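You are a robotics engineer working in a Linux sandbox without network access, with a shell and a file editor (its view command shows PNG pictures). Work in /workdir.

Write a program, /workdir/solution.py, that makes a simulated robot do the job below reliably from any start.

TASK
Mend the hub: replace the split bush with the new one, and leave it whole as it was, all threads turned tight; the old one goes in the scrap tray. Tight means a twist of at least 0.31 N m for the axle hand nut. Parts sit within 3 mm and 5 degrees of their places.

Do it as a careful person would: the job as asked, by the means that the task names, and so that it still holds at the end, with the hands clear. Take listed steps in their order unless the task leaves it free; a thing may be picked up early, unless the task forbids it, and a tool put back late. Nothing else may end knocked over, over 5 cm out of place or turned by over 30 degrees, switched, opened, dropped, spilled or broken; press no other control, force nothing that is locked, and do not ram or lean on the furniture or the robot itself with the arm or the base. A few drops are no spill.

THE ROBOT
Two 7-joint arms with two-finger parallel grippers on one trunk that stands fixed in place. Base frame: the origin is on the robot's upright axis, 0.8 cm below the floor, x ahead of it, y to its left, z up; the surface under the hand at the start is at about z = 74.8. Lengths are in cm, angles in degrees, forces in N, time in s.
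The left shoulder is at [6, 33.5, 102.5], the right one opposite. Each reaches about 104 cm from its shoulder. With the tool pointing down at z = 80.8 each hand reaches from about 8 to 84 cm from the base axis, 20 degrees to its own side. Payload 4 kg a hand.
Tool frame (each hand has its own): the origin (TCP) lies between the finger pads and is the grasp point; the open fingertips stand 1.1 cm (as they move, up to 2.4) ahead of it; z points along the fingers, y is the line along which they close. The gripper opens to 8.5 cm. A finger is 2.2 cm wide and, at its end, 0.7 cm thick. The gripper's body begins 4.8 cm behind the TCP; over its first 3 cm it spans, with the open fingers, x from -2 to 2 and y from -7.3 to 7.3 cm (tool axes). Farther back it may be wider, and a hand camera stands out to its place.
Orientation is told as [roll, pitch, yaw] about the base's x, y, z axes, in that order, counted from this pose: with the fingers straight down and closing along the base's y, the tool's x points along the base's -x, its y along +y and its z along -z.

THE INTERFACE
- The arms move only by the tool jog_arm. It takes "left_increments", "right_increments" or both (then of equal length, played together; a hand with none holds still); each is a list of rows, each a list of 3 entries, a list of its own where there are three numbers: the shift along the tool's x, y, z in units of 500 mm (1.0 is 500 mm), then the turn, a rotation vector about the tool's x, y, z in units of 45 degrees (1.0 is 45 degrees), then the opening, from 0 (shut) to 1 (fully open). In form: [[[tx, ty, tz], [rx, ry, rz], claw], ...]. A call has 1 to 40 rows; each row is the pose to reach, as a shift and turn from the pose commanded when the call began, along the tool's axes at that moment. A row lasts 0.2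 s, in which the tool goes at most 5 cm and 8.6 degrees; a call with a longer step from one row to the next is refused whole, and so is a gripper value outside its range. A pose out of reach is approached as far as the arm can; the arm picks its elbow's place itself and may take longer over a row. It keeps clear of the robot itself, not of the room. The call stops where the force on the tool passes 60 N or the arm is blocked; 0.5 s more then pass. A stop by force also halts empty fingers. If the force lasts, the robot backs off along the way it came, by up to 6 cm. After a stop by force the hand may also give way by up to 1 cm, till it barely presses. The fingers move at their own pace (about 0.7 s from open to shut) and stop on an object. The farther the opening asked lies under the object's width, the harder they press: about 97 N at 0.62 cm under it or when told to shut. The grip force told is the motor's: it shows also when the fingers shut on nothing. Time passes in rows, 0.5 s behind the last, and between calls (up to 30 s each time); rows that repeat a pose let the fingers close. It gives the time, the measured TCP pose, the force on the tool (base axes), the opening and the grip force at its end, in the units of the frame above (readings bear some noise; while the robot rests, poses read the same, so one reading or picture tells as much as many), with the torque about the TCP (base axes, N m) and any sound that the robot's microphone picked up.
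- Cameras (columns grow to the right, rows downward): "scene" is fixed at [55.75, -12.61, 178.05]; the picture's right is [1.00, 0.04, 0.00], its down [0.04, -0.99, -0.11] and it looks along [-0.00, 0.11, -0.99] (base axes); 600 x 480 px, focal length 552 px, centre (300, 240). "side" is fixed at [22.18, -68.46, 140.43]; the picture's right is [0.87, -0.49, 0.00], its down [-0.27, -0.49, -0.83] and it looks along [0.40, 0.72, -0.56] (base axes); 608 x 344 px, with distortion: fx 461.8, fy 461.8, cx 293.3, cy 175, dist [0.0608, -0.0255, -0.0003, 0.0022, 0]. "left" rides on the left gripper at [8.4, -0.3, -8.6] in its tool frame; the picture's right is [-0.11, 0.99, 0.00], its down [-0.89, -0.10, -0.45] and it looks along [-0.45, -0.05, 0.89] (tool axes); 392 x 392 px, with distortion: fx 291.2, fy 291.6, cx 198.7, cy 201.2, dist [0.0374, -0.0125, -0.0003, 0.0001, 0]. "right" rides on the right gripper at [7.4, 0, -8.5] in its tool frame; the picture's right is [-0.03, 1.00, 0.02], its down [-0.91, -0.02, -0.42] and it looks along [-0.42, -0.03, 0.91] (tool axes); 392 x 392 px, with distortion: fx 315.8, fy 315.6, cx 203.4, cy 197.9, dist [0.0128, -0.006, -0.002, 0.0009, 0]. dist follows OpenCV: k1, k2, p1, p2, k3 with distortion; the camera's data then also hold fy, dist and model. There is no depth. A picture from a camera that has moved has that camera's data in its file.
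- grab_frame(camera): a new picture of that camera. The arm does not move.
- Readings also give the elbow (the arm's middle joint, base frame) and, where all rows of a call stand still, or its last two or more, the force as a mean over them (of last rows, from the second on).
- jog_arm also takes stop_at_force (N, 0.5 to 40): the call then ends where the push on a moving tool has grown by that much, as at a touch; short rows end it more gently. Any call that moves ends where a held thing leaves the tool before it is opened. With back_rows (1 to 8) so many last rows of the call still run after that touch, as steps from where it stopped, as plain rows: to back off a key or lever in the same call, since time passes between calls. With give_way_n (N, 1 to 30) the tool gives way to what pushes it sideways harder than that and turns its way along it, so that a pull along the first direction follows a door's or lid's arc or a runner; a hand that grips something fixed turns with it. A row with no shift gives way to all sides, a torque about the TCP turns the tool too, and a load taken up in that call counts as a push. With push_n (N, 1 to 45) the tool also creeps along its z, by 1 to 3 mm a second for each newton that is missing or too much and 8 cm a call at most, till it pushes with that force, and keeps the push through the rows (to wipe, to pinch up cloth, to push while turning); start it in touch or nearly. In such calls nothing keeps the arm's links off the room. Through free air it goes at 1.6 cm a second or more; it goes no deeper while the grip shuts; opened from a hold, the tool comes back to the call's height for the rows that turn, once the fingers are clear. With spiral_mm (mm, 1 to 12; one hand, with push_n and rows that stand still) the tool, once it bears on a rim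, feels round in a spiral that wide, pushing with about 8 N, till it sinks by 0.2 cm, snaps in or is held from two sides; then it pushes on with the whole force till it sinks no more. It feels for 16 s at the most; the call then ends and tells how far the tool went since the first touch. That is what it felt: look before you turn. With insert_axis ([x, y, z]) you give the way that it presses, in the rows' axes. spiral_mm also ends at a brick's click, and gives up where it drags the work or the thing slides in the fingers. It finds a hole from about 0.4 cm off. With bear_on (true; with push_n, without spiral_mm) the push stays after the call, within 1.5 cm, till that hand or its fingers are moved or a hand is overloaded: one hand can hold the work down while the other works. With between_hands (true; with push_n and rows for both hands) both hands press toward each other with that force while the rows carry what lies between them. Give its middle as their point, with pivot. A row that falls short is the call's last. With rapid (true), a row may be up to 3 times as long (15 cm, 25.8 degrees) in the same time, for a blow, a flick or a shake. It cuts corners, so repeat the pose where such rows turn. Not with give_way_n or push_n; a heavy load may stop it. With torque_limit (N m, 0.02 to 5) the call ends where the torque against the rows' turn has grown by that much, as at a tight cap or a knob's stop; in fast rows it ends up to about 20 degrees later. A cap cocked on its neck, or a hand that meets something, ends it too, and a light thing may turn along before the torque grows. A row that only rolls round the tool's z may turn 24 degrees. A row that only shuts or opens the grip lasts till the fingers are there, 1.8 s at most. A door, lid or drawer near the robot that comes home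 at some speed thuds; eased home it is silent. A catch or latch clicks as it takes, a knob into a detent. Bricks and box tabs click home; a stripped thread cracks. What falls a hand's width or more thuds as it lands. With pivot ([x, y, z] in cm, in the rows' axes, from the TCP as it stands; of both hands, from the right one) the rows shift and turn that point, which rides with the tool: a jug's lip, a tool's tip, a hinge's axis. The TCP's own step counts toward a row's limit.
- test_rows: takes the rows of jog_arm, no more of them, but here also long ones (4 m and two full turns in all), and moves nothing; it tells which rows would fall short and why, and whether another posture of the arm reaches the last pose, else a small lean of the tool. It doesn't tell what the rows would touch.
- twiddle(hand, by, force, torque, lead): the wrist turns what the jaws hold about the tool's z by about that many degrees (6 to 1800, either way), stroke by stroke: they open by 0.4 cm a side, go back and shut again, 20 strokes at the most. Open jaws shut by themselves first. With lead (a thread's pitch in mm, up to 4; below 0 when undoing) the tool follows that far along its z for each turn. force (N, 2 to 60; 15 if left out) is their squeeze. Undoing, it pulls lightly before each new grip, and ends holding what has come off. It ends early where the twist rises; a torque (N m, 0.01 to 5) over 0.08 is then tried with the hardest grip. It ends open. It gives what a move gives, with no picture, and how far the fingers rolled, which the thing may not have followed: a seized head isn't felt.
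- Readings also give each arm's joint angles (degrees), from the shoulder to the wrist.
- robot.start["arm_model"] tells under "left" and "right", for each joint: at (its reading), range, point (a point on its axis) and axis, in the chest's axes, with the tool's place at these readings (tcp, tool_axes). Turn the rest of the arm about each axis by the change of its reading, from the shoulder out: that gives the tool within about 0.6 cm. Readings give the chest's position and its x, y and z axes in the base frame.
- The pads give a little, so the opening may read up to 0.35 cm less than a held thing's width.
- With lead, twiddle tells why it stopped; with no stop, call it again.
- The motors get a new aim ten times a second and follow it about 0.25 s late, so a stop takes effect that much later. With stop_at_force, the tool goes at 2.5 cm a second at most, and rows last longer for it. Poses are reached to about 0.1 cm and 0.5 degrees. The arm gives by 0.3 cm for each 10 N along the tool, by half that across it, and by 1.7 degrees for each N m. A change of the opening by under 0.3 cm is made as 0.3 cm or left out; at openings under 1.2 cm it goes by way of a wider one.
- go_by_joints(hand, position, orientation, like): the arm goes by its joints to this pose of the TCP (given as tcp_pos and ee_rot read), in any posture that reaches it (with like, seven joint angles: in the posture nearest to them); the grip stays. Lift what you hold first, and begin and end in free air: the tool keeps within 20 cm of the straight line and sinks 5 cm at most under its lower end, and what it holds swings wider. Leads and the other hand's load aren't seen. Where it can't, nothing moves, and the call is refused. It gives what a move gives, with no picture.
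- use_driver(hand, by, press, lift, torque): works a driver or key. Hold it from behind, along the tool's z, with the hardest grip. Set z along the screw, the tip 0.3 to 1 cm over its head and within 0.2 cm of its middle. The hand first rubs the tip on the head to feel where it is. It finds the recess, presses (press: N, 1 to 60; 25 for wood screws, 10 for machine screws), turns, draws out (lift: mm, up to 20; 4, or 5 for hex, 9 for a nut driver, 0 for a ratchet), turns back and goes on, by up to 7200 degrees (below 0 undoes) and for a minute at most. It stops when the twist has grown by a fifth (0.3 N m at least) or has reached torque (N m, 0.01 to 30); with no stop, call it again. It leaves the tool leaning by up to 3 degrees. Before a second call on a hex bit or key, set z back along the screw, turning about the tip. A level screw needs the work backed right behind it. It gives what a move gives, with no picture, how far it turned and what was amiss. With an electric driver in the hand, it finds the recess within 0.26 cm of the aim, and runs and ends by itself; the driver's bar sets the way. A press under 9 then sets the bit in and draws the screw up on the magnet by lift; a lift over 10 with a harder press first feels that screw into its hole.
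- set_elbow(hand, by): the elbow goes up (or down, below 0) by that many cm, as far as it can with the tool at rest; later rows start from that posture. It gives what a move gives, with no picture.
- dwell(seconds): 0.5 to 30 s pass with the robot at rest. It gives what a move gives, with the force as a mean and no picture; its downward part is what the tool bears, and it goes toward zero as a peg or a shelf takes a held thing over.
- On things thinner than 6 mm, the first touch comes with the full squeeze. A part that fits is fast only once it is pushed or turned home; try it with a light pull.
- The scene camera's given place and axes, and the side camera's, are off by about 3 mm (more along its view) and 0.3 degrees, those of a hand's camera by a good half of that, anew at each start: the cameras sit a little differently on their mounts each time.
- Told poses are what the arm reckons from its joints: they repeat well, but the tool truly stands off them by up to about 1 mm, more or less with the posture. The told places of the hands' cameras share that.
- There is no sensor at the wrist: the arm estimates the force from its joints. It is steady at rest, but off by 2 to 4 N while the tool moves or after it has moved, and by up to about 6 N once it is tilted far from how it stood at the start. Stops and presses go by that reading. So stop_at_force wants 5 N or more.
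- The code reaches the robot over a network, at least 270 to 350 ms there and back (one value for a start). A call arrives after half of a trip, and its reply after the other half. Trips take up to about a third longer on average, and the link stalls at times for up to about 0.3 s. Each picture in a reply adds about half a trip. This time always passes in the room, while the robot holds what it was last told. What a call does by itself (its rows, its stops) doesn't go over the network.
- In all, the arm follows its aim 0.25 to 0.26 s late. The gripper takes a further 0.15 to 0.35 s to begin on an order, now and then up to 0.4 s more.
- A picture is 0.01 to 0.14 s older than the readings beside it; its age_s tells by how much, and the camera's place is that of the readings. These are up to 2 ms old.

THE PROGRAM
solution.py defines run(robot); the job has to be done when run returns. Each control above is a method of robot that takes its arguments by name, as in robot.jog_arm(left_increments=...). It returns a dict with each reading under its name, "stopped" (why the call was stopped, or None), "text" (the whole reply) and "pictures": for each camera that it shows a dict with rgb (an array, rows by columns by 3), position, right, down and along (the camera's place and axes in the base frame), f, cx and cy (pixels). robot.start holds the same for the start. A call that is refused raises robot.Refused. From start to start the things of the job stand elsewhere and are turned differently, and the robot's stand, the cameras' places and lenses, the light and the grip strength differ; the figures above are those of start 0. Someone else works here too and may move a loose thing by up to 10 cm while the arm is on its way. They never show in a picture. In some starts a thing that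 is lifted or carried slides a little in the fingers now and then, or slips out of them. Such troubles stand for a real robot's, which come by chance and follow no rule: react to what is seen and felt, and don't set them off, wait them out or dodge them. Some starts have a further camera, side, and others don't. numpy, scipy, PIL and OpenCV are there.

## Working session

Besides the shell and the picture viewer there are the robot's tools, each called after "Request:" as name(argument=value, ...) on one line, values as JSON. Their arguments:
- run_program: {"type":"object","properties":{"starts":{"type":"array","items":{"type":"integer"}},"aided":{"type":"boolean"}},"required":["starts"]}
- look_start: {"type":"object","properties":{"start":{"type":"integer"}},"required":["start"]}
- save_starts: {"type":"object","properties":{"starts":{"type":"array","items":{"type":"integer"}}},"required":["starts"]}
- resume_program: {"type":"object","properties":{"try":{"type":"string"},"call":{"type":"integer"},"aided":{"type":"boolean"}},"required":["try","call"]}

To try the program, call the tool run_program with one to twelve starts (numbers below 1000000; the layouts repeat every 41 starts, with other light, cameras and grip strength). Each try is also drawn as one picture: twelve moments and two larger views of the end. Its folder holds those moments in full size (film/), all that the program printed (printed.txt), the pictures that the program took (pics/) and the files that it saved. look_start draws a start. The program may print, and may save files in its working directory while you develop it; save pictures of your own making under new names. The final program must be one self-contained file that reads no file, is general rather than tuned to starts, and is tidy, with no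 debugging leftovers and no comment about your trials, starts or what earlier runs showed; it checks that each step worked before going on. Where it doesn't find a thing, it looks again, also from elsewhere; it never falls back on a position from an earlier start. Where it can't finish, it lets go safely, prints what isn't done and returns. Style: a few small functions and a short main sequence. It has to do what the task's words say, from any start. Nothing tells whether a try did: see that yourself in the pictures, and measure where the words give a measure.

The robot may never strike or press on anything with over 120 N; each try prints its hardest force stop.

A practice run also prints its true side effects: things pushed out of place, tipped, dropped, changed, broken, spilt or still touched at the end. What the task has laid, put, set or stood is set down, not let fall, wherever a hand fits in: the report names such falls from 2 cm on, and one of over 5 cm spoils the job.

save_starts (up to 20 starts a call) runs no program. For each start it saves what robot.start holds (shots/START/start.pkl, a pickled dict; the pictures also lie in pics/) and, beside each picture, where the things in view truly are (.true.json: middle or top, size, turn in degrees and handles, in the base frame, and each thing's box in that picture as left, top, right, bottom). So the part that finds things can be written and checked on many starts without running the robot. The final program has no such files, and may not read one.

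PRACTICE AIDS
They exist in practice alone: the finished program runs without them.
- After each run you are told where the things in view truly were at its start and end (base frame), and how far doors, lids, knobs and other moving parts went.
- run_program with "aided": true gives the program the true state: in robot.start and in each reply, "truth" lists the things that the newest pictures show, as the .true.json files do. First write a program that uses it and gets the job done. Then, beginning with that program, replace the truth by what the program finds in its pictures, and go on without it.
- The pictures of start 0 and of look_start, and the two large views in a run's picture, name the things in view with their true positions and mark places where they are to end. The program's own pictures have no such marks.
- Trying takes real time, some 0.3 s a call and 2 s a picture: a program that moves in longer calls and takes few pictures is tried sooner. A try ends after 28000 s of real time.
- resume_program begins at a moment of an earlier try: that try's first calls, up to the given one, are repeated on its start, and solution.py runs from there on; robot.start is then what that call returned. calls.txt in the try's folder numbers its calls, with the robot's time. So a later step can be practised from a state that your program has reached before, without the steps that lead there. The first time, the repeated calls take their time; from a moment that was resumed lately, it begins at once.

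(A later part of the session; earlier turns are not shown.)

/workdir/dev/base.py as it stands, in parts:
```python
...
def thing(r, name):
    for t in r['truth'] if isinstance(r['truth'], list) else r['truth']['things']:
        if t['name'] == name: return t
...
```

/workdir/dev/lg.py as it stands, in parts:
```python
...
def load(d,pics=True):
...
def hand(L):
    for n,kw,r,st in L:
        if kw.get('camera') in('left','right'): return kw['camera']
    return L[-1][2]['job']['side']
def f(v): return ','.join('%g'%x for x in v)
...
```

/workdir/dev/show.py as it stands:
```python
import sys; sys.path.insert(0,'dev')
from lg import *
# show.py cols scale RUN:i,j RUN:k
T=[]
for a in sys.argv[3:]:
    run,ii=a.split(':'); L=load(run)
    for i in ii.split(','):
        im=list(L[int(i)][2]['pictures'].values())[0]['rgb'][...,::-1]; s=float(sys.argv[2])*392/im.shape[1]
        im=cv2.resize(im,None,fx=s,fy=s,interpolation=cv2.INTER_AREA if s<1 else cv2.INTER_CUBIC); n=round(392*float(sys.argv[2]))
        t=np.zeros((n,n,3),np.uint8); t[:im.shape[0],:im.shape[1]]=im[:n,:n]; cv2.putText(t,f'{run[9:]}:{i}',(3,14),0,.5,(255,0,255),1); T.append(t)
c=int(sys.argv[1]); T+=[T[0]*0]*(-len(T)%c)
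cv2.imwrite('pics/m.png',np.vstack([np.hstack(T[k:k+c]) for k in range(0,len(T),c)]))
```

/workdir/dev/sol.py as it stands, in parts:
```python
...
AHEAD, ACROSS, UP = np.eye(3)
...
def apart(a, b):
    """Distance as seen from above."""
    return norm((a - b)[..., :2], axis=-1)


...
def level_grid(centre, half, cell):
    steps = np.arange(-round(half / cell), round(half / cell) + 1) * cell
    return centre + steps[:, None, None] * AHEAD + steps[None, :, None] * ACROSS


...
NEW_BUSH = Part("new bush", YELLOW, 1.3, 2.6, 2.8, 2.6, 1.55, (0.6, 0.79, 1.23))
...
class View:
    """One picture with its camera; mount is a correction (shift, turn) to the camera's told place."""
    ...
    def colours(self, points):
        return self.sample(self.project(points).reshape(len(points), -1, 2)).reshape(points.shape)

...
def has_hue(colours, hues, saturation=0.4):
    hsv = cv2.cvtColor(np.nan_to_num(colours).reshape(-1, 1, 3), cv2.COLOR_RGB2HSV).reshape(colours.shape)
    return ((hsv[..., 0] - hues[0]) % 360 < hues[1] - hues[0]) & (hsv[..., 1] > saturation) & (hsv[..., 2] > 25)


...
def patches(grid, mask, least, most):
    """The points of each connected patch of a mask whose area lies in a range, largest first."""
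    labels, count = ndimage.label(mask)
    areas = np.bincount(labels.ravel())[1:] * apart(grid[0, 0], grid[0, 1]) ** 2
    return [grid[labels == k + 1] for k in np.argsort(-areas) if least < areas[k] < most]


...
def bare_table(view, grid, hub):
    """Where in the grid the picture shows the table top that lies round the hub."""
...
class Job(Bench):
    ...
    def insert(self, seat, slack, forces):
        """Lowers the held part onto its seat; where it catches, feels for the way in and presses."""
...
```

```bash
cd /workdir && python3 dev/lg.py 018_start22 148 179 | cut -c1-170; python3 dev/show.py 4 1 018_start22:150,151,153,154
```

```text
== 018_start22 right scale 0.925 table 74.44
148 434 _tray>search>look_at>travel>go 58.3,-9.7,106.46 R -0.1,-0.2,-155.1 F -0.8,-1,0.1 w 3.67  
149 _bush>find_tray>search>look_at PIC ri
150 439 stand_by>let_go>go_aside>go 32.87,-54.87,105.87 R -0.2,0.1,141.2 F 1,0.1,0.8 w 3.67  
151 440 stand_by>unwind 32.87,-54.86,105.87 R -0.2,0.1,141.2 F 0.9,0.1,0.7 w 3.67  
152 441 arch>likely_places>go_aside>go 32.98,-54.99,105.96 R -0.2,0.1,141.2 F -0.1,0.2,0.2 w 3.67  
153 t>pick_up>search>likely_places PIC sc
154 t>pick_up>search>likely_places PIC si
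155 447 ck_up>search>look_at>travel>go 74.43,-56.34,104.16 R -2.9,18.9,163.7 F 2.6,-2.6,-6.5 w 3.67 the arm was blocked (hand on something outsid 
156 448 and_by>let_go>go_aside>rise>go 73.32,-56.4,105.47 R -1.4,16.3,162.8 F -13.2,2.1,-15.5 w 3.67  
157 449 and_by>let_go>go_aside>rise>go 74.9,-56.19,106.85 R -3.2,18.6,163.2 F -0.6,1,0.8 w 3.67  
158 450 and_by>let_go>go_aside>rise>go 74.16,-56.28,105.95 R -2.8,17.6,163.5 F -0.8,-0.6,2.8 w 3.67  
159 454 stand_by>let_go>go_aside>go 32.98,-55.06,105.85 R 0.1,-0.3,141.2 F -0.3,-0.9,0.9 w 3.67  
160 455 stand_by>unwind 32.99,-55.06,105.86 R 0.1,-0.3,141.2 F -0.3,-0.9,0.8 w 3.67  
161 456 arch>likely_places>go_aside>go 32.97,-54.95,106 R 0.1,-0.3,141.2 F -0.4,-1,0.1 w 3.67  
162 t>pick_up>search>likely_places PIC sc
163 t>pick_up>search>likely_places PIC si
164 462 ck_up>search>look_at>travel>go 73.89,-56.24,107.57 R -2.8,21.4,162.7 F -6.3,0.7,12.1 w 3.67 the arm was blocked (hand on something outsid 
165 465 stand_by>let_go>go_aside>go 32.73,-54.54,107.14 R 3,-5.1,140.3 F -0.2,0.1,-1 w 3.67  
166 467 stand_by>let_go>go_aside>go 33.01,-55.06,106.02 R 0.3,-0.2,141.1 F 0,-1.2,0.8 w 3.67  
167 468 stand_by>unwind 33.02,-55.05,106.01 R 0.3,-0.2,141.1 F 0.1,-1.1,0.8 w 3.67  
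168 469 arch>likely_places>go_aside>go 33,-55.05,106 R 0,0.1,141.1 F 0.6,-0.1,-0.3 w 3.67  
169 t>pick_up>search>likely_places PIC sc
170 t>pick_up>search>likely_places PIC si
171 474 ck_up>search>look_at>travel>go 80.03,-56.72,103.51 R -1,22.1,163.4 F -50.1,8.3,-24.2 w 3.67  
172 476 ck_up>search>look_at>travel>go 81.01,-56.44,103.61 R -1.9,25.1,165.2 F -2.2,1.3,-0.1 w 3.67 the force on the tool passed its limit at 64  
173 fit>pick_up>search>look_at PIC ri
174 479 >search>look_at>travel>rise>go 80.12,-56.2,103.33 R -1.5,21.5,169.1 F -50.9,7.6,-23.7 w 3.67 the arm was blocked (hand on something outsid 
175 480 and_by>let_go>go_aside>rise>go 79.45,-56.14,103.25 R -1.3,19.4,169 F -49.6,15.1,-22.2 w 3.67 the arm was blocked (hand on something outsid 
176 482 and_by>let_go>go_aside>rise>go 80.4,-56.47,103.24 R -0.5,22.2,171.6 F -51.9,6.1,-22.3 w 3.71 the force on the tool passed its limit at 70  
177 483 and_by>let_go>go_aside>rise>go 81.61,-56.34,103.68 R 0,26.4,173.4 F 2.9,2.1,-7 w 3.67 the force on the tool passed its limit at 94  
178 484 thdraw>let_go>go_aside>rise>go 79.7,-55.86,103.41 R -0.9,20.2,173.4 F -47.3,17.3,-21.9 w 3.67  
179 486 thdraw>let_go>go_aside>rise>go 80.82,-56.32,103.6 R 1.1,24,178.2 F -35.2,-14.4,-24.1 w 3.67 the arm was blocked (hand on something outsid Traceback (most recent call last):
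  File "/workdir/dev/show.py", line 8, in <module>
    im=list(L[int(i)][2]['pictures'].values())[0]['rgb'][...,::-1]; s=float(sys.argv[2])*392/im.shape[1]
       ~~~~~~~~~~~~~~~~~~~~~~~~~~~~~~~~~~~~~~~^^^
IndexError: list index out of range
```

View /workdir/runs/018_start22/film.png

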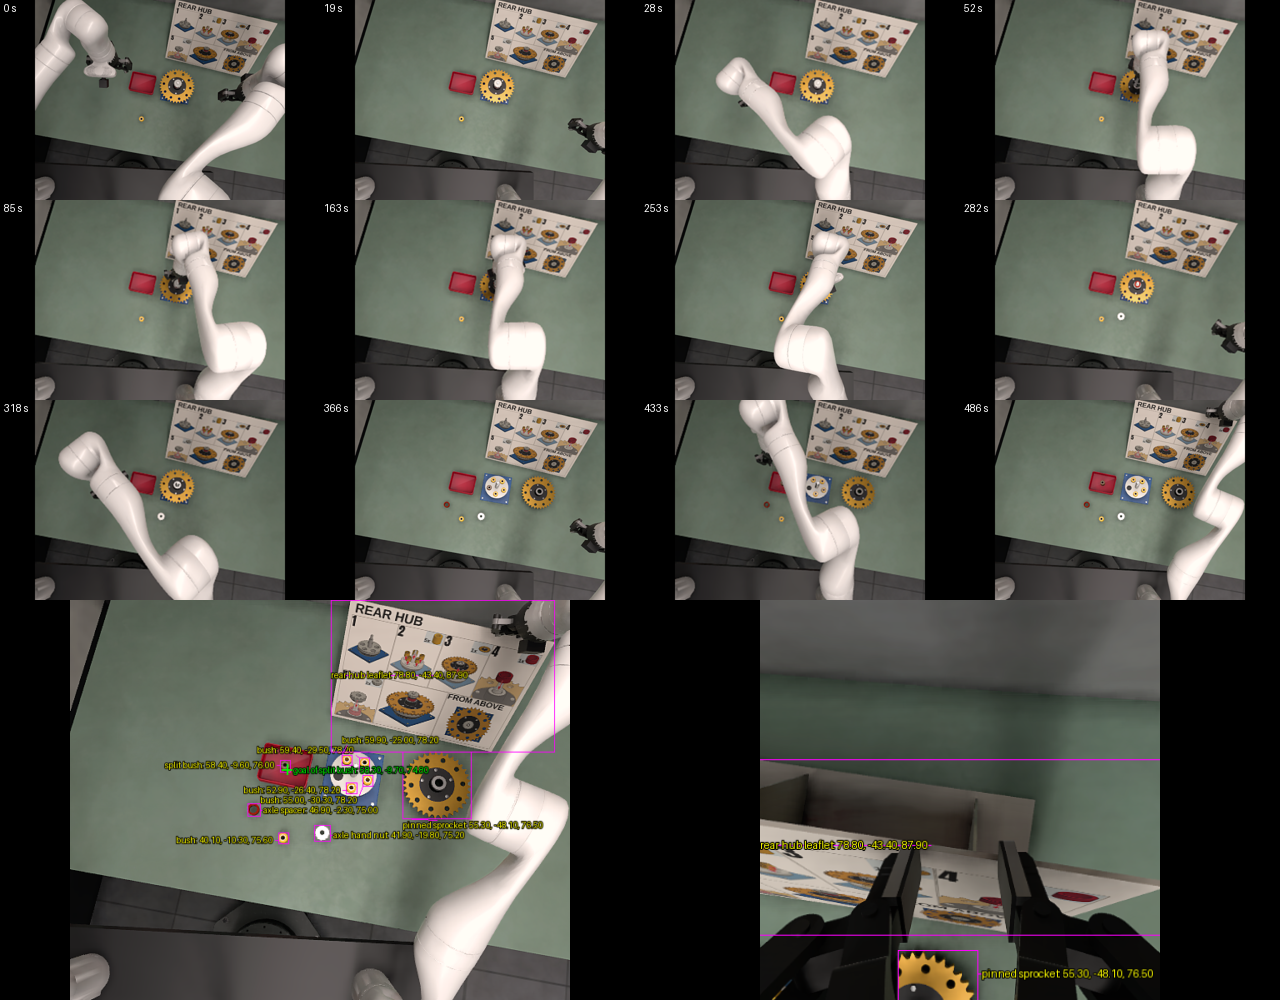

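```bash
cd /workdir && cat > dev/e10.py <<'E'
import sys; sys.path.insert(0,'dev')
from lg import *
from sol import *
L=load(sys.argv[1]); T=[]
S=View(L[0][2]['pictures']['scene']); middle=S.eye+S.axes[:,2]*(74-S.eye[2])/S.axes[2,2]; G=level_grid(middle,60,.5)
for i in map(int,sys.argv[2:]):
    r=L[i][2]; v=View(list(r['pictures'].values())[0]); hub=r['job']['hub'][0]; thing=NEW_BUSH
    grid,area=G+thing.height/2*UP,np.pi*thing.radius**2
    bare=bare_table(v,grid,hub); c=np.nan_to_num(v.colours(grid)); mask=has_hue(c,thing.hue,.33)
    for p in patches(grid,mask&(apart(grid,hub)>7),area/6,area*4): print(i,p.mean(0).round(0),len(p)/4,bare[apart(grid,p.mean(0))<thing.radius+3].mean().round(2))
    d=c.copy(); d[bare]=d[bare]*.5+[0,0,120]; T+=[c,d]
cv2.imwrite('pics/m.png',cv2.resize(np.hstack([t[::-1,::-1,::-1] for t in T]).astype(np.uint8),None,fx=1.5,fy=1.5))
E
python3 dev/e10.py 018_start22 153 154
```

```text
153 [ 84. -61.  75.] 10.25 0.38
153 [ 82. -68.  75.] 10.25 0.39
153 [ 96. -48.  75.] 6.5 0.82
153 [ 76. -23.  75.] 5.75 0.45
153 [ 74. -30.  75.] 5.5 0.49
153 [ 40. -10.  75.] 4.75 0.85
153 [ 90. -43.  75.] 2.75 0.27
153 [ 91. -40.  75.] 2.5 0.01
153 [ 94. -61.  75.] 2.25 0.92
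154 [ 92. -55.  75.] 13.0 0.0
154 [ 94. -48.  75.] 13.0 0.0
154 [ 40. -10.  75.] 11.75 0.64
154 [103. -27.  75.] 4.0 0.0
154 [103. -24.  75.] 3.0 0.0
154 [110. -40.  75.] 2.0 0.0
154 [ 64. -27.  75.] 1.0 0.0
154 [111. -27.  75.] 1.0 0.0
```

View /workdir/pics/m.png

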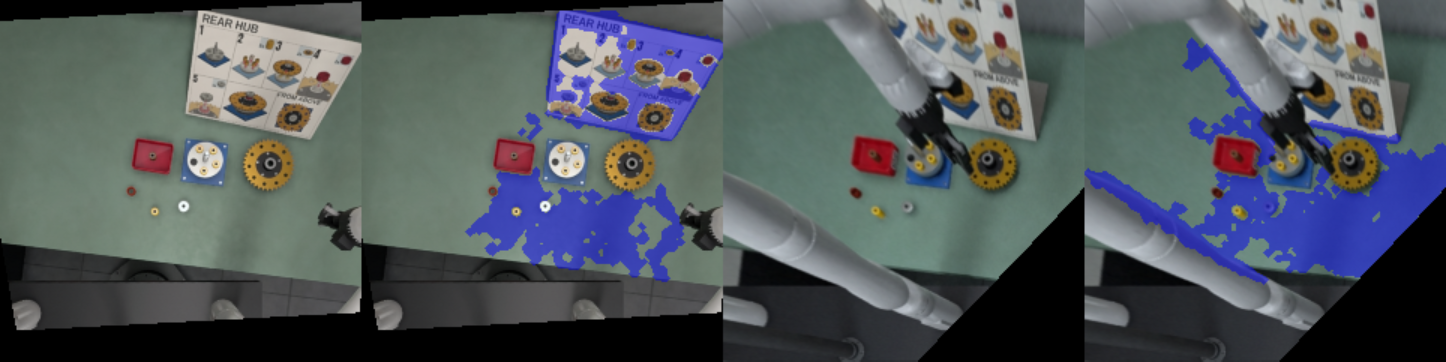

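```bash
cd /workdir && python3 dev/lg.py 018_start12 222 256 | cut -c1-200; python3 dev/lg.py 018_start12 124 133 j| cut -c1-200;  python3 dev/lg.py 018_start10 248 256 j| cut -c1-200
```

```text
== 018_start12 left scale 1.003 table 73.89
222 612 stand_by>unwind 32.91,54.9,106.02 R -0.1,-0.2,-139.9 F -0.3,0.2,-0.9 w 3.92  
223 617 ck_up>search>look_at>travel>go 48.43,2.38,105.92 R -0.1,-0.2,144 F 0.2,1.3,-0.4 w 3.92  
224 fit>pick_up>search>look_at PIC le 48.44,2.38,73.82 ln -0,0.1 sh 0.54
225 619 _up>hover>open_for>set_opening 48.44,2.4,105.92 R 0,-0.1,144.1 F 0.2,1.4,-0.6 w 6.44  
226 622 fit>pick_up>hover>travel>go 47.89,2.77,93.34 R 0,40,144.1 F 0.8,-0.6,0.5 w 6.44  
227 624 fit>pick_up>hover>travel>go 47.88,2.75,83.65 R 0,39.9,144.1 F 1.2,0.5,0.4 w 6.44  
228 fit>pick_up PIC le 48.41,2.33,73.89 ln -0,-0 sh 0.47
229 629 t>pick_up>close_on>lower_elbow by=-15 47.92,2.79,83.68 R 0,39.9,144.1 F 1.3,-0.5,-0.3 w 6.44  
230 630 fit>pick_up>close_on>go 47.86,2.76,82.14 R 0,39.9,144.1 F 0.6,0.2,1 w 6.44  
231 632 fit>pick_up>close_on>feel 47.83,2.71,79.18 R 0.1,40.4,144.1 F 0.8,-0.1,1.1 w 6.44  
232 634 t>pick_up>close_on>set_opening 47.83,2.72,79.18 R 0,40.4,144.1 F 0.8,0.1,1.6 w 4.4  
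233 fit>pick_up>close_on>plumb PIC le 48.37,2.3,73.89 ln -0.1,-0.1 sh 0.43
234 637 fit>pick_up>lift>go 47.87,2.67,81.22 R 0.1,40.4,144.1 F 1.2,-1,-4.5 w 4.4  
235 640 fit>pick_up>lift>rise>go 47.88,2.71,93.4 R 0.1,40.4,144.1 F 0.7,-0.1,-5.3 w 4.4  
236 t>pick_up>lift>held_pose>plumb PIC le 48.42,2.29,88.12 ln -0,0.1 sh 0.46
237 643 fit>insert>carry>go 68.16,10.9,93.57 R 0.1,40.5,134.6 F 0.3,-0.4,-3.4 w 4.4  
238 t>insert>carry>held_pose>plumb PIC le 68.64,10.38,88.27 ln 0,0 sh 0.46
239 645 fit>insert>go 68.12,10.95,91.8 R 0.2,40.5,134.7 F 0.8,0,-3.1 w 4.4  
240 649 fit>insert>feel 68.1,10.96,85.22 R 0.3,40.5,134.7 F 0.8,-2.8,-1.1 w 4.4  
241 fit>insert>held_pose>plumb PIC le 68.57,10.44,79.95 ln -0.4,-0 sh 0.45
242 651 fit>insert>go 68.13,10.94,85.01 R 0,40,134.9 F 0,-2,-2.1 w 4.4  
243 654 fit>insert>feel 68.11,10.92,83.91 R 0.1,40,135 F -0.1,-2.5,-3.8 w 4.4 the force on the tool changed by as much as w 
244 fit>insert>held_pose>plumb PIC le 68.57,10.45,78.62 ln 0.1,0.2 sh 0.45
245 672 fit>insert>press>push push=12 spir=3 68.13,10.95,83.35 R 0.2,40.9,135.1 F -3.1,-3.9,1.8 w 4.4   the left tool went since the first touch: [0.02, 0.0, -0.04]
246 673 fit>insert>press 68.12,10.95,83.35 R 0.2,40.9,135.1 F -0.5,-4.9,-0.5 w 4.4  
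247 fit>insert>held_pose>plumb PIC le 68.62,10.44,78.12 ln 0.1,-0.3 sh 0.43
248 692 fit>insert>press>push push=30 spir=3 68.04,10.85,83.44 R -2.2,40.2,133 F 13.2,4.4,2.1 w 4.4   the left tool went since the first touch: [-0.08, -0.08, 0.08]
249 693 fit>insert>press 68.04,10.84,83.44 R -2.5,40.2,132.8 F 12.1,3.9,2.4 w 4.4  
250 fit>insert>held_pose>plumb PIC le 68.6,10.49,78.23 ln 1.2,-1 sh 0.44
251 712 fit>insert>press>push push=45 spir=3 67.99,10.93,83.17 R -2.1,44.5,136.1 F 1.7,-0.9,0.2 w 4.4 it sank and bears again, or is held from two   the left tool went since the first touch: [-0.06, 0
252 713 fit>insert>press 68,10.93,83.17 R -2.1,44.5,136.1 F 0.7,-0.9,-0.4 w 4.4  
253 fit>insert>held_pose>plumb PIC le 68.8,10.34,78.13 ln -1.5,-3.4 sh 0.3 the sprocket does not go home
254 715 stand_by 68,10.94,83.17 R -2.1,44.5,136.1 F 1.6,-0.6,-0.7 w 4.4  
255 719 stand_by>rise>go 68.05,10.85,93.43 R -2.1,44.4,136 F 1.2,0.1,-4.3 w 4.4  
256 stand_by>park>free_spot>room PIC sc
== 018_start12 left scale 1.003 table 73.89
124 find_tray>search>likely_places PIC si
125 429 _tray>search>look_at>travel>go 61.33,40.1,105.86 R 0.1,-0.1,-172.2 F -1.4,0.9,-0.6 w 6.44   -32.8,55.4,-86.2,53,-120.8,-107.3,148.3
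126 _bush>find_tray>search>look_at PIC le
127 432 d_split_bush>look_at>travel>go 63.61,29.9,101.49 R 0.1,0.1,144.3 F -0.4,1.6,0.5 w 6.44   -19.9,70.3,-110.7,55.1,-95.6,-117.7,175.5
128 433 d_split_bush>look_at>travel>go 63.55,29.75,101.41 R 0.1,0.6,143.8 F -0.8,1.2,-0.6 w 6.44   -20.3,70.5,-111,56,-95.8,-117.2,175.3
129 434 d_split_bush>look_at>travel>go 63.48,29.5,101.28 R -0.4,0.6,143.3 F 0.1,0.8,-0.7 w 6.44   -20.2,70.5,-110.9,56.9,-95.7,-117,175.1
130 435 and_by>let_go>go_aside>rise>go 63.32,29.41,102.34 R -0.4,0.7,143.3 F -0.2,0.2,-1.2 w 6.44   -19.8,69.4,-110.9,55.7,-96.1,-117.7,175.5
131 436 and_by>let_go>go_aside>rise>go 63.24,29.42,103.22 R -0.3,1.2,143.9 F 0,0.1,-2.3 w 6.44   -19.9,68.6,-111.2,55.1,-96.5,-117.8,175.3
132 437 and_by>let_go>go_aside>rise>go 63.09,29.36,103.65 R -0.9,1.2,143.8 F -0.5,0.3,-1.5 w 6.44   -19.8,68.1,-111.1,55.4,-96.6,-118,175
133 438 and_by>let_go>go_aside>rise>go 62.93,29.23,104.66 R -0.8,1.2,143.8 F 1.1,0.8,-0.4 w 6.44   -19.6,66.4,-109.4,54,-98.5,-117.7,175.7
== 018_start10 left scale 1.079 table 73.12
248 fit>pick_up>search>look_at PIC le
249 fit>pick_up>roomiest>room PIC sc
250 766 _up>hover>open_for>set_opening 70.67,43.83,105.14 R -0.1,1.2,-171.2 F -1,0.4,-2.4 w 4.67   -13.6,61.4,-63,10.9,-121.4,-112.2,174.3
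251 768 fit>pick_up>hover>travel>go 70.77,44.01,99.83 R 0.2,0.5,175.9 F 0.4,-1.9,-1.2 w 4.67   -20.9,69.7,-102.3,27.2,-89,-113,175.7
252 769 fit>pick_up>hover>travel>go 70.7,43.96,99.24 R 0.2,0.5,174.9 F 1.3,-1,-0.7 w 4.67   -21.7,70.3,-102.5,29.2,-89.4,-112.6,175.5
253 771 fit>pick_up>hover>travel>go 70.71,43.87,98.8 R 0.1,0.9,174 F 0.8,-1.2,-1.3 w 4.67   -22.3,71.3,-105,31.1,-87.2,-112.8,175.2
254 772 and_by>let_go>go_aside>rise>go 70.58,43.99,99.7 R 0,1.2,174.4 F 1.1,-0.6,-2.4 w 4.67   -22.3,70.5,-105.1,30.8,-87.4,-113.1,175.1
255 773 and_by>let_go>go_aside>rise>go 70.46,43.94,100.25 R 0,1.2,174.3 F 1.1,-0.6,-3.1 w 4.67   -21.9,70,-105,30,-87.5,-113.5,175.5
256 774 and_by>let_go>go_aside>rise>go 70.47,43.96,100.8 R 0,1.2,174.8 F 1.1,-0.3,-2.8 w 4.67   -21.4,69.4,-104.7,28.6,-87.3,-113.9,175.9
```

```bash
cd /workdir && python3 dev/lg.py 018_start12 96 123 j | grep -v PIC | awk '{print $1,$3,$4,$6,$NF}'; python3 - <<'E'
import sys; sys.path.insert(0,'dev')
from lg import *
for d in sorted(glob.glob('runs/018_*')):
    L=load(d,False); h=hand(L)
    print(d[9:],h,[ (i,f(np.round(r[h+'_joint angles'])[[2,4,5,6]])) for i,(n,kw,r,st) in enumerate(L) if n=='go_by_joints' and kw['hand']==h and (abs(r[h+'_joint angles'][4])>25 or r[h+'_joint angles'][5]<50)][:3], sum(n=='go_by_joints' for n,*_ in L))
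L=load('018_start12',False); print([ (kw,r['text'][-300:]) for n,kw,r,st in L[110:125] if n=='go_by_joints'])
print(L[0][2]['arm_model']['left']['range'])
E
python3 dev/show.py 4 1 018_start12:224,228,244 018_start15:243
```

```text
== left scale table 73.89
96 n>release>open_for>set_opening 47.86,21.3,76.43 -0.3,0.1,164.4 23.9,40.8,12.1,109.1,-14.8,31.4,13.5
97 emove>park>set_down>release>go 47.9,21.26,81.44 -0.3,0.2,164.4 25.4,35,14.1,107.5,-12.5,38.9,11.6
98 and_by>let_go>go_aside>rise>go 47.88,21.32,105.98 -0.2,0.2,164.5 27.7,17.3,16.8,83.7,-4.8,79.5,4.8
99 stand_by>let_go>go_aside>go 32.94,54.97,106.04 -0.2,0.1,-139.8 -3.1,5.9,40.6,98.9,-3.7,76.6,4.2
100 stand_by>unwind 32.95,54.95,106.05 -0.2,0.1,-139.9 -3,5.8,40.5,98.9,-3.6,76.6,4.1
101 hub>hover>open_for>set_opening 32.95,54.95,106.04 -0.2,0.1,-139.9 -3,5.8,40.5,98.9,-3.6,76.6,4.1
102 >take_from_hub>hover>travel>go 68.07,10.73,93.44 0.1,40,160.4 24.5,32.3,7.3,99.5,-25,9.1,23.2
103 >take_from_hub>hover>travel>go 67.86,10.71,87.47 0.1,40,160.5 19.2,38.2,-0.8,102.6,-24.9,-0.9,25.1
104 _from_hub>close_on>lower_elbow by=-15 R -19.3,65.5,-74.9,101.2,-71.6,-54,105.2
105 move>take_from_hub>close_on>go 67.93,10.67,86.03 0.1,40,159.9 -19,66.7,-73.5,101.5,-69.4,-53,104.1
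106 ve>take_from_hub>close_on>feel 67.98,10.71,82.92 0,40,160.4 -18.2,69.8,-71.3,102.3,-64.2,-53.1,100.3
107 _from_hub>close_on>set_opening 67.98,10.72,82.97 0,40.1,160.4 -18.2,69.7,-71.3,102.4,-64.2,-53.1,100.2
109 remove>take_from_hub>lift>go 68.02,10.72,84.97 -0.2,40.1,160.2 -18.5,67.7,-72.6,101.9,-67.4,-53.4,102.2
110 ove>take_from_hub>lift>rise>go 67.94,10.69,93.39 -0.2,40.1,160.2 -20.2,60.4,-79.1,98.1,-80.7,-55.8,112.1
113 remove>park>set_down>carry>go 47.89,2.79,93.78 -0.1,39.9,144.1 -16.1,52.8,-87.5,123.6,-77.9,-57.8,94.8
115 remove>park>set_down>go 47.86,2.61,84.17 0.3,40,144.1 -10.2,64.7,-76.2,129,-57.6,-62,82
116 remove>park>set_down>feel 47.84,2.74,79.16 0.1,40.1,144 -8.1,71.9,-70.6,130.1,-47.6,-65.5,77.7
118 n>release>open_for>set_opening 47.86,2.74,79.17 0,40.1,144 -8.1,71.9,-70.6,130.1,-47.7,-65.4,77.8
119 emove>park>set_down>release>go 47.79,2.73,84.15 0,40.1,144 -10,64,-75.5,129.3,-57.2,-61.5,81.1
120 and_by>let_go>go_aside>rise>go 47.94,2.81,106.04 0.1,40.1,144 -24,43.3,-101.2,110.9,-101.4,-60.4,115.6
121 stand_by>let_go>go_aside>go 33.03,54.99,106.04 -0.3,-0.3,-140 -90.9,49.6,-110.9,96.1,-133.5,-102,122.4
122 arch>likely_places>go_aside>go 33.03,54.94,106.04 0.1,0.3,-140.1 -91.5,49.7,-111.5,96.6,-133.4,-101.5,122.3
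start10 left [] 11
start12 left [] 11
start13 right [] 11
start15 right [] 9
start2 right [] 11
start22 right [] 9
start3 right [] 11
start5 right [] 10
start6 right [] 11
start7 right [] 11
start8 right [] 11
start9 left [] 12
[]
[[-175.0, 175.0], [-126.0, 126.0], [-175.0, 175.0], [2.0, 145.0], [-175.0, 175.0], [-117.0, 117.0], [-175.0, 175.0]]
```

View /workdir/pics/m.png

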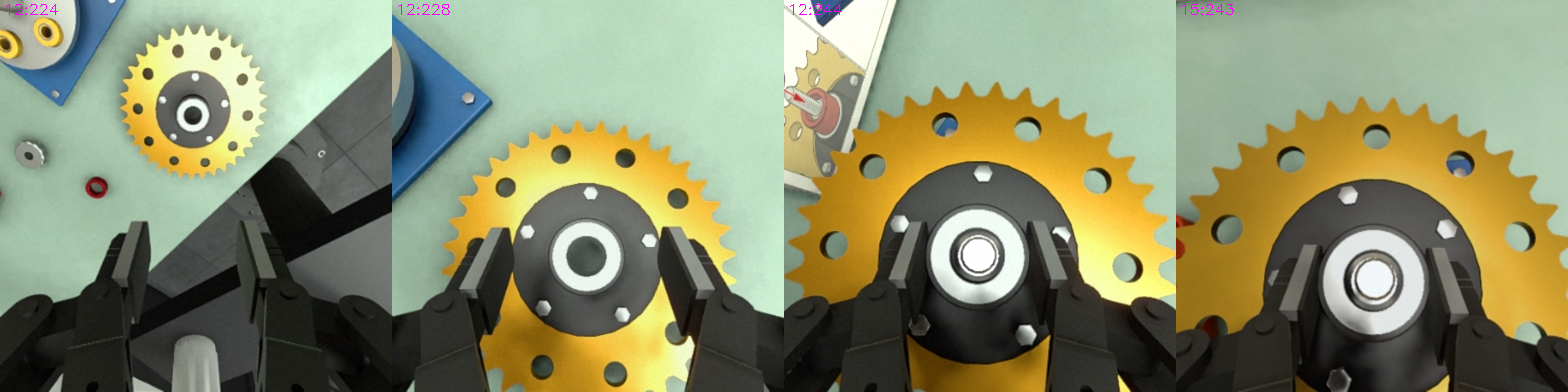

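```bash
cd /workdir && python3 - <<'E'
import sys; sys.path.insert(0,'dev')
from lg import *
for d in sorted(glob.glob('runs/018_*')):
    L=load(d,False); h=hand(L); q=lambda i:f(np.round(L[i][2][h+'_joint angles']))
    print(d[9:],h)
    for i,(n,kw,r,st) in enumerate(L):
        if n=='set_elbow' and i<260: print('   elbow',i,q(i-1),'->',q(i),f(np.round(r[h+'_elbow'])))
        if n=='go_by_joints' and kw['hand']==h and (np.abs(np.array(r[h+'_joint angles'])-L[i-1][2][h+'_joint angles']).max()>3 or abs(r[h+'_joint angles'][1])>15): print('   unwind',i,q(i-1),'->',q(i))
E
```

```text
start10 left
   unwind 2 -16,6,26,99,-2,76,4 -> -3,6,40,99,-4,77,6
   unwind 95 -22,6,19,98,-2,76,3 -> -5,6,39,99,-4,76,6
   unwind 117 -9,6,34,99,-4,76,6 -> -4,6,40,99,-4,77,6
   elbow 121 5,36,-7,108,-30,-6,32 -> -31,64,-75,107,-69,-54,101 38,53,121
   unwind 139 -91,50,-112,97,-133,-102,123 -> -2,6,43,100,-5,76,7
   elbow 226 26,34,-7,132,-5,-26,8 -> -3,46,-49,131,-44,-40,57 36,36,132
   unwind 267 -92,48,-110,96,-134,-101,126 -> -3,6,42,98,-4,77,7
   unwind 327 -9,6,34,99,-4,76,5 -> -4,6,40,99,-4,76,6
start12 left
   unwind 2 94,-7,131,99,6,77,-4 -> -0,6,44,99,-4,77,5
   unwind 78 -24,5,18,98,-2,76,1 -> -2,6,42,99,-4,76,5
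   elbow 104 19,38,-1,103,-25,-1,25 -> -19,66,-75,101,-72,-54,105 42,46,120
   unwind 149 -91,50,-111,96,-134,-102,122 -> -4,6,40,98,-4,77,5
   unwind 189 -8,6,35,99,-3,76,4 -> -2,6,42,99,-4,76,5
   unwind 222 -14,6,28,98,-3,77,2 -> -3,6,41,99,-4,77,4
   elbow 229 32,34,-5,130,-6,-24,7 -> 84,60,77,132,60,-61,-80 11,-4,123
   unwind 308 -28,6,13,98,-1,77,1 -> -5,6,39,99,-4,77,5
   unwind 348 -95,43,-105,96,-138,-96,130 -> -2,6,43,99,-4,77,5
   unwind 436 -92,49,-111,96,-134,-102,123 -> -2,6,43,99,-4,77,5
start13 right
   unwind 7 2,-4,16,108,1,76,-0 -> -8,-4,7,108,0,76,1
   unwind 78 2,-4,16,108,1,76,-1 -> -8,-4,7,107,1,77,0
   elbow 104 23,39,-1,100,12,1,-10 -> -11,57,-62,99,102,41,-76 40,-40,126
   unwind 122 -80,42,-116,106,38,95,-54 -> -16,-4,-0,107,0,76,1
   elbow 208 47,32,15,133,18,-26,-20 -> 85,58,78,134,61,-61,-78 10,3,124
   unwind 231 64,32,120,109,153,-89,-133 -> -13,-4,2,107,0,76,1
start15 right
   unwind 8 39,10,87,102,-10,78,14 -> -25,3,12,101,-0,76,0
   unwind 96 -15,3,22,101,-2,76,1 -> -26,3,11,101,-1,76,0
   unwind 120 -19,3,18,101,-1,76,0 -> -30,3,6,100,-0,76,-0
   elbow 124 20,35,1,108,12,-4,-12 -> 64,59,76,110,74,-53,-100 23,-1,124
   unwind 143 33,32,107,102,149,-89,-138 -> -26,4,11,101,-1,76,1
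   elbow 228 8,34,10,129,13,-23,-15 -> 49,61,78,130,61,-61,-83 31,-6,122
   unwind 314 36,26,104,102,154,-85,-145 -> -37,3,-1,100,0,76,-1
start2 right
   elbow 117 17,39,-1,100,-10,1,11 -> 54,52,61,102,-100,40,78 27,-6,128
   unwind 135 59,22,113,107,-21,82,34 -> -23,-2,3,106,0,75,1
   elbow 223 2,32,-3,132,-2,-24,3 -> -42,61,-74,130,-58,-59,80 33,-58,123
   unwind 245 -86,46,-115,104,-139,-98,124 -> -30,-1,-4,105,-0,76,2
start22 right
   unwind 7 2,6,47,99,-4,76,7 -> -31,6,9,98,-1,76,2
   unwind 68 -17,6,25,99,-3,76,4 -> -30,6,10,98,-1,76,2
   unwind 92 -26,6,16,98,-2,77,3 -> -32,6,8,98,-1,76,2
   unwind 113 -22,6,20,98,-2,77,4 -> -34,6,6,98,-1,77,2
start3 right
   elbow 108 18,34,-4,114,-11,-8,13 -> -22,63,-75,112,-67,-54,96 40,-48,122
   unwind 126 -87,44,-114,103,-141,-96,126 -> -51,-0,-25,104,-0,76,2
   elbow 211 22,37,32,130,35,-29,-40 -> 47,62,78,131,61,-61,-82 32,-6,122
   unwind 233 52,29,114,106,153,-87,-137 -> -18,-1,8,105,0,76,2
start5 right
   elbow 118 26,41,-1,98,-0,1,1 -> -5,55,-54,96,99,35,-76 40,-37,127
   unwind 138 -90,42,-111,102,39,95,-51 -> -36,1,-7,103,0,76,2
   elbow 224 56,35,24,134,25,-30,-29 -> 86,62,78,135,58,-64,-78 9,4,122
   unwind 274 49,26,110,105,156,-85,-142 -> -25,0,4,104,0,76,1
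start6 right
   unwind 7 -58,-6,-53,107,-5,77,10 -> -2,-5,-4,108,-0,76,2
   unwind 141 26,-6,21,109,2,76,-2 -> 1,-5,-2,108,0,76,1
   unwind 218 13,-5,9,109,1,76,0 -> 6,-5,4,109,0,76,1
   unwind 245 -34,-5,-33,108,-3,76,5 -> -2,-5,-4,108,-0,76,2
start7 right
   unwind 82 -10,2,24,103,-1,76,2 -> -27,2,7,102,-0,76,2
start8 right
   unwind 7 15,1,48,103,-1,76,2 -> -22,2,10,102,-0,76,1
   unwind 165 -3,1,29,103,-1,76,2 -> -30,2,2,102,-0,76,1
start9 left
   elbow 101 26,40,-1,99,2,1,-1 -> -5,55,-56,97,100,37,-76 40,37,127
   unwind 119 -89,42,-112,102,39,95,-52 -> -14,-0,12,104,0,77,0
   elbow 205 57,38,15,119,28,-18,-32 -> 91,64,77,120,63,-59,-91 6,-5,120
   elbow 223 15,49,-46,116,125,33,-110 -> 2,70,-77,116,120,61,-87 46,32,117
   unwind 245 -84,50,-118,103,44,101,-61 -> -10,-1,17,105,0,76,1
```

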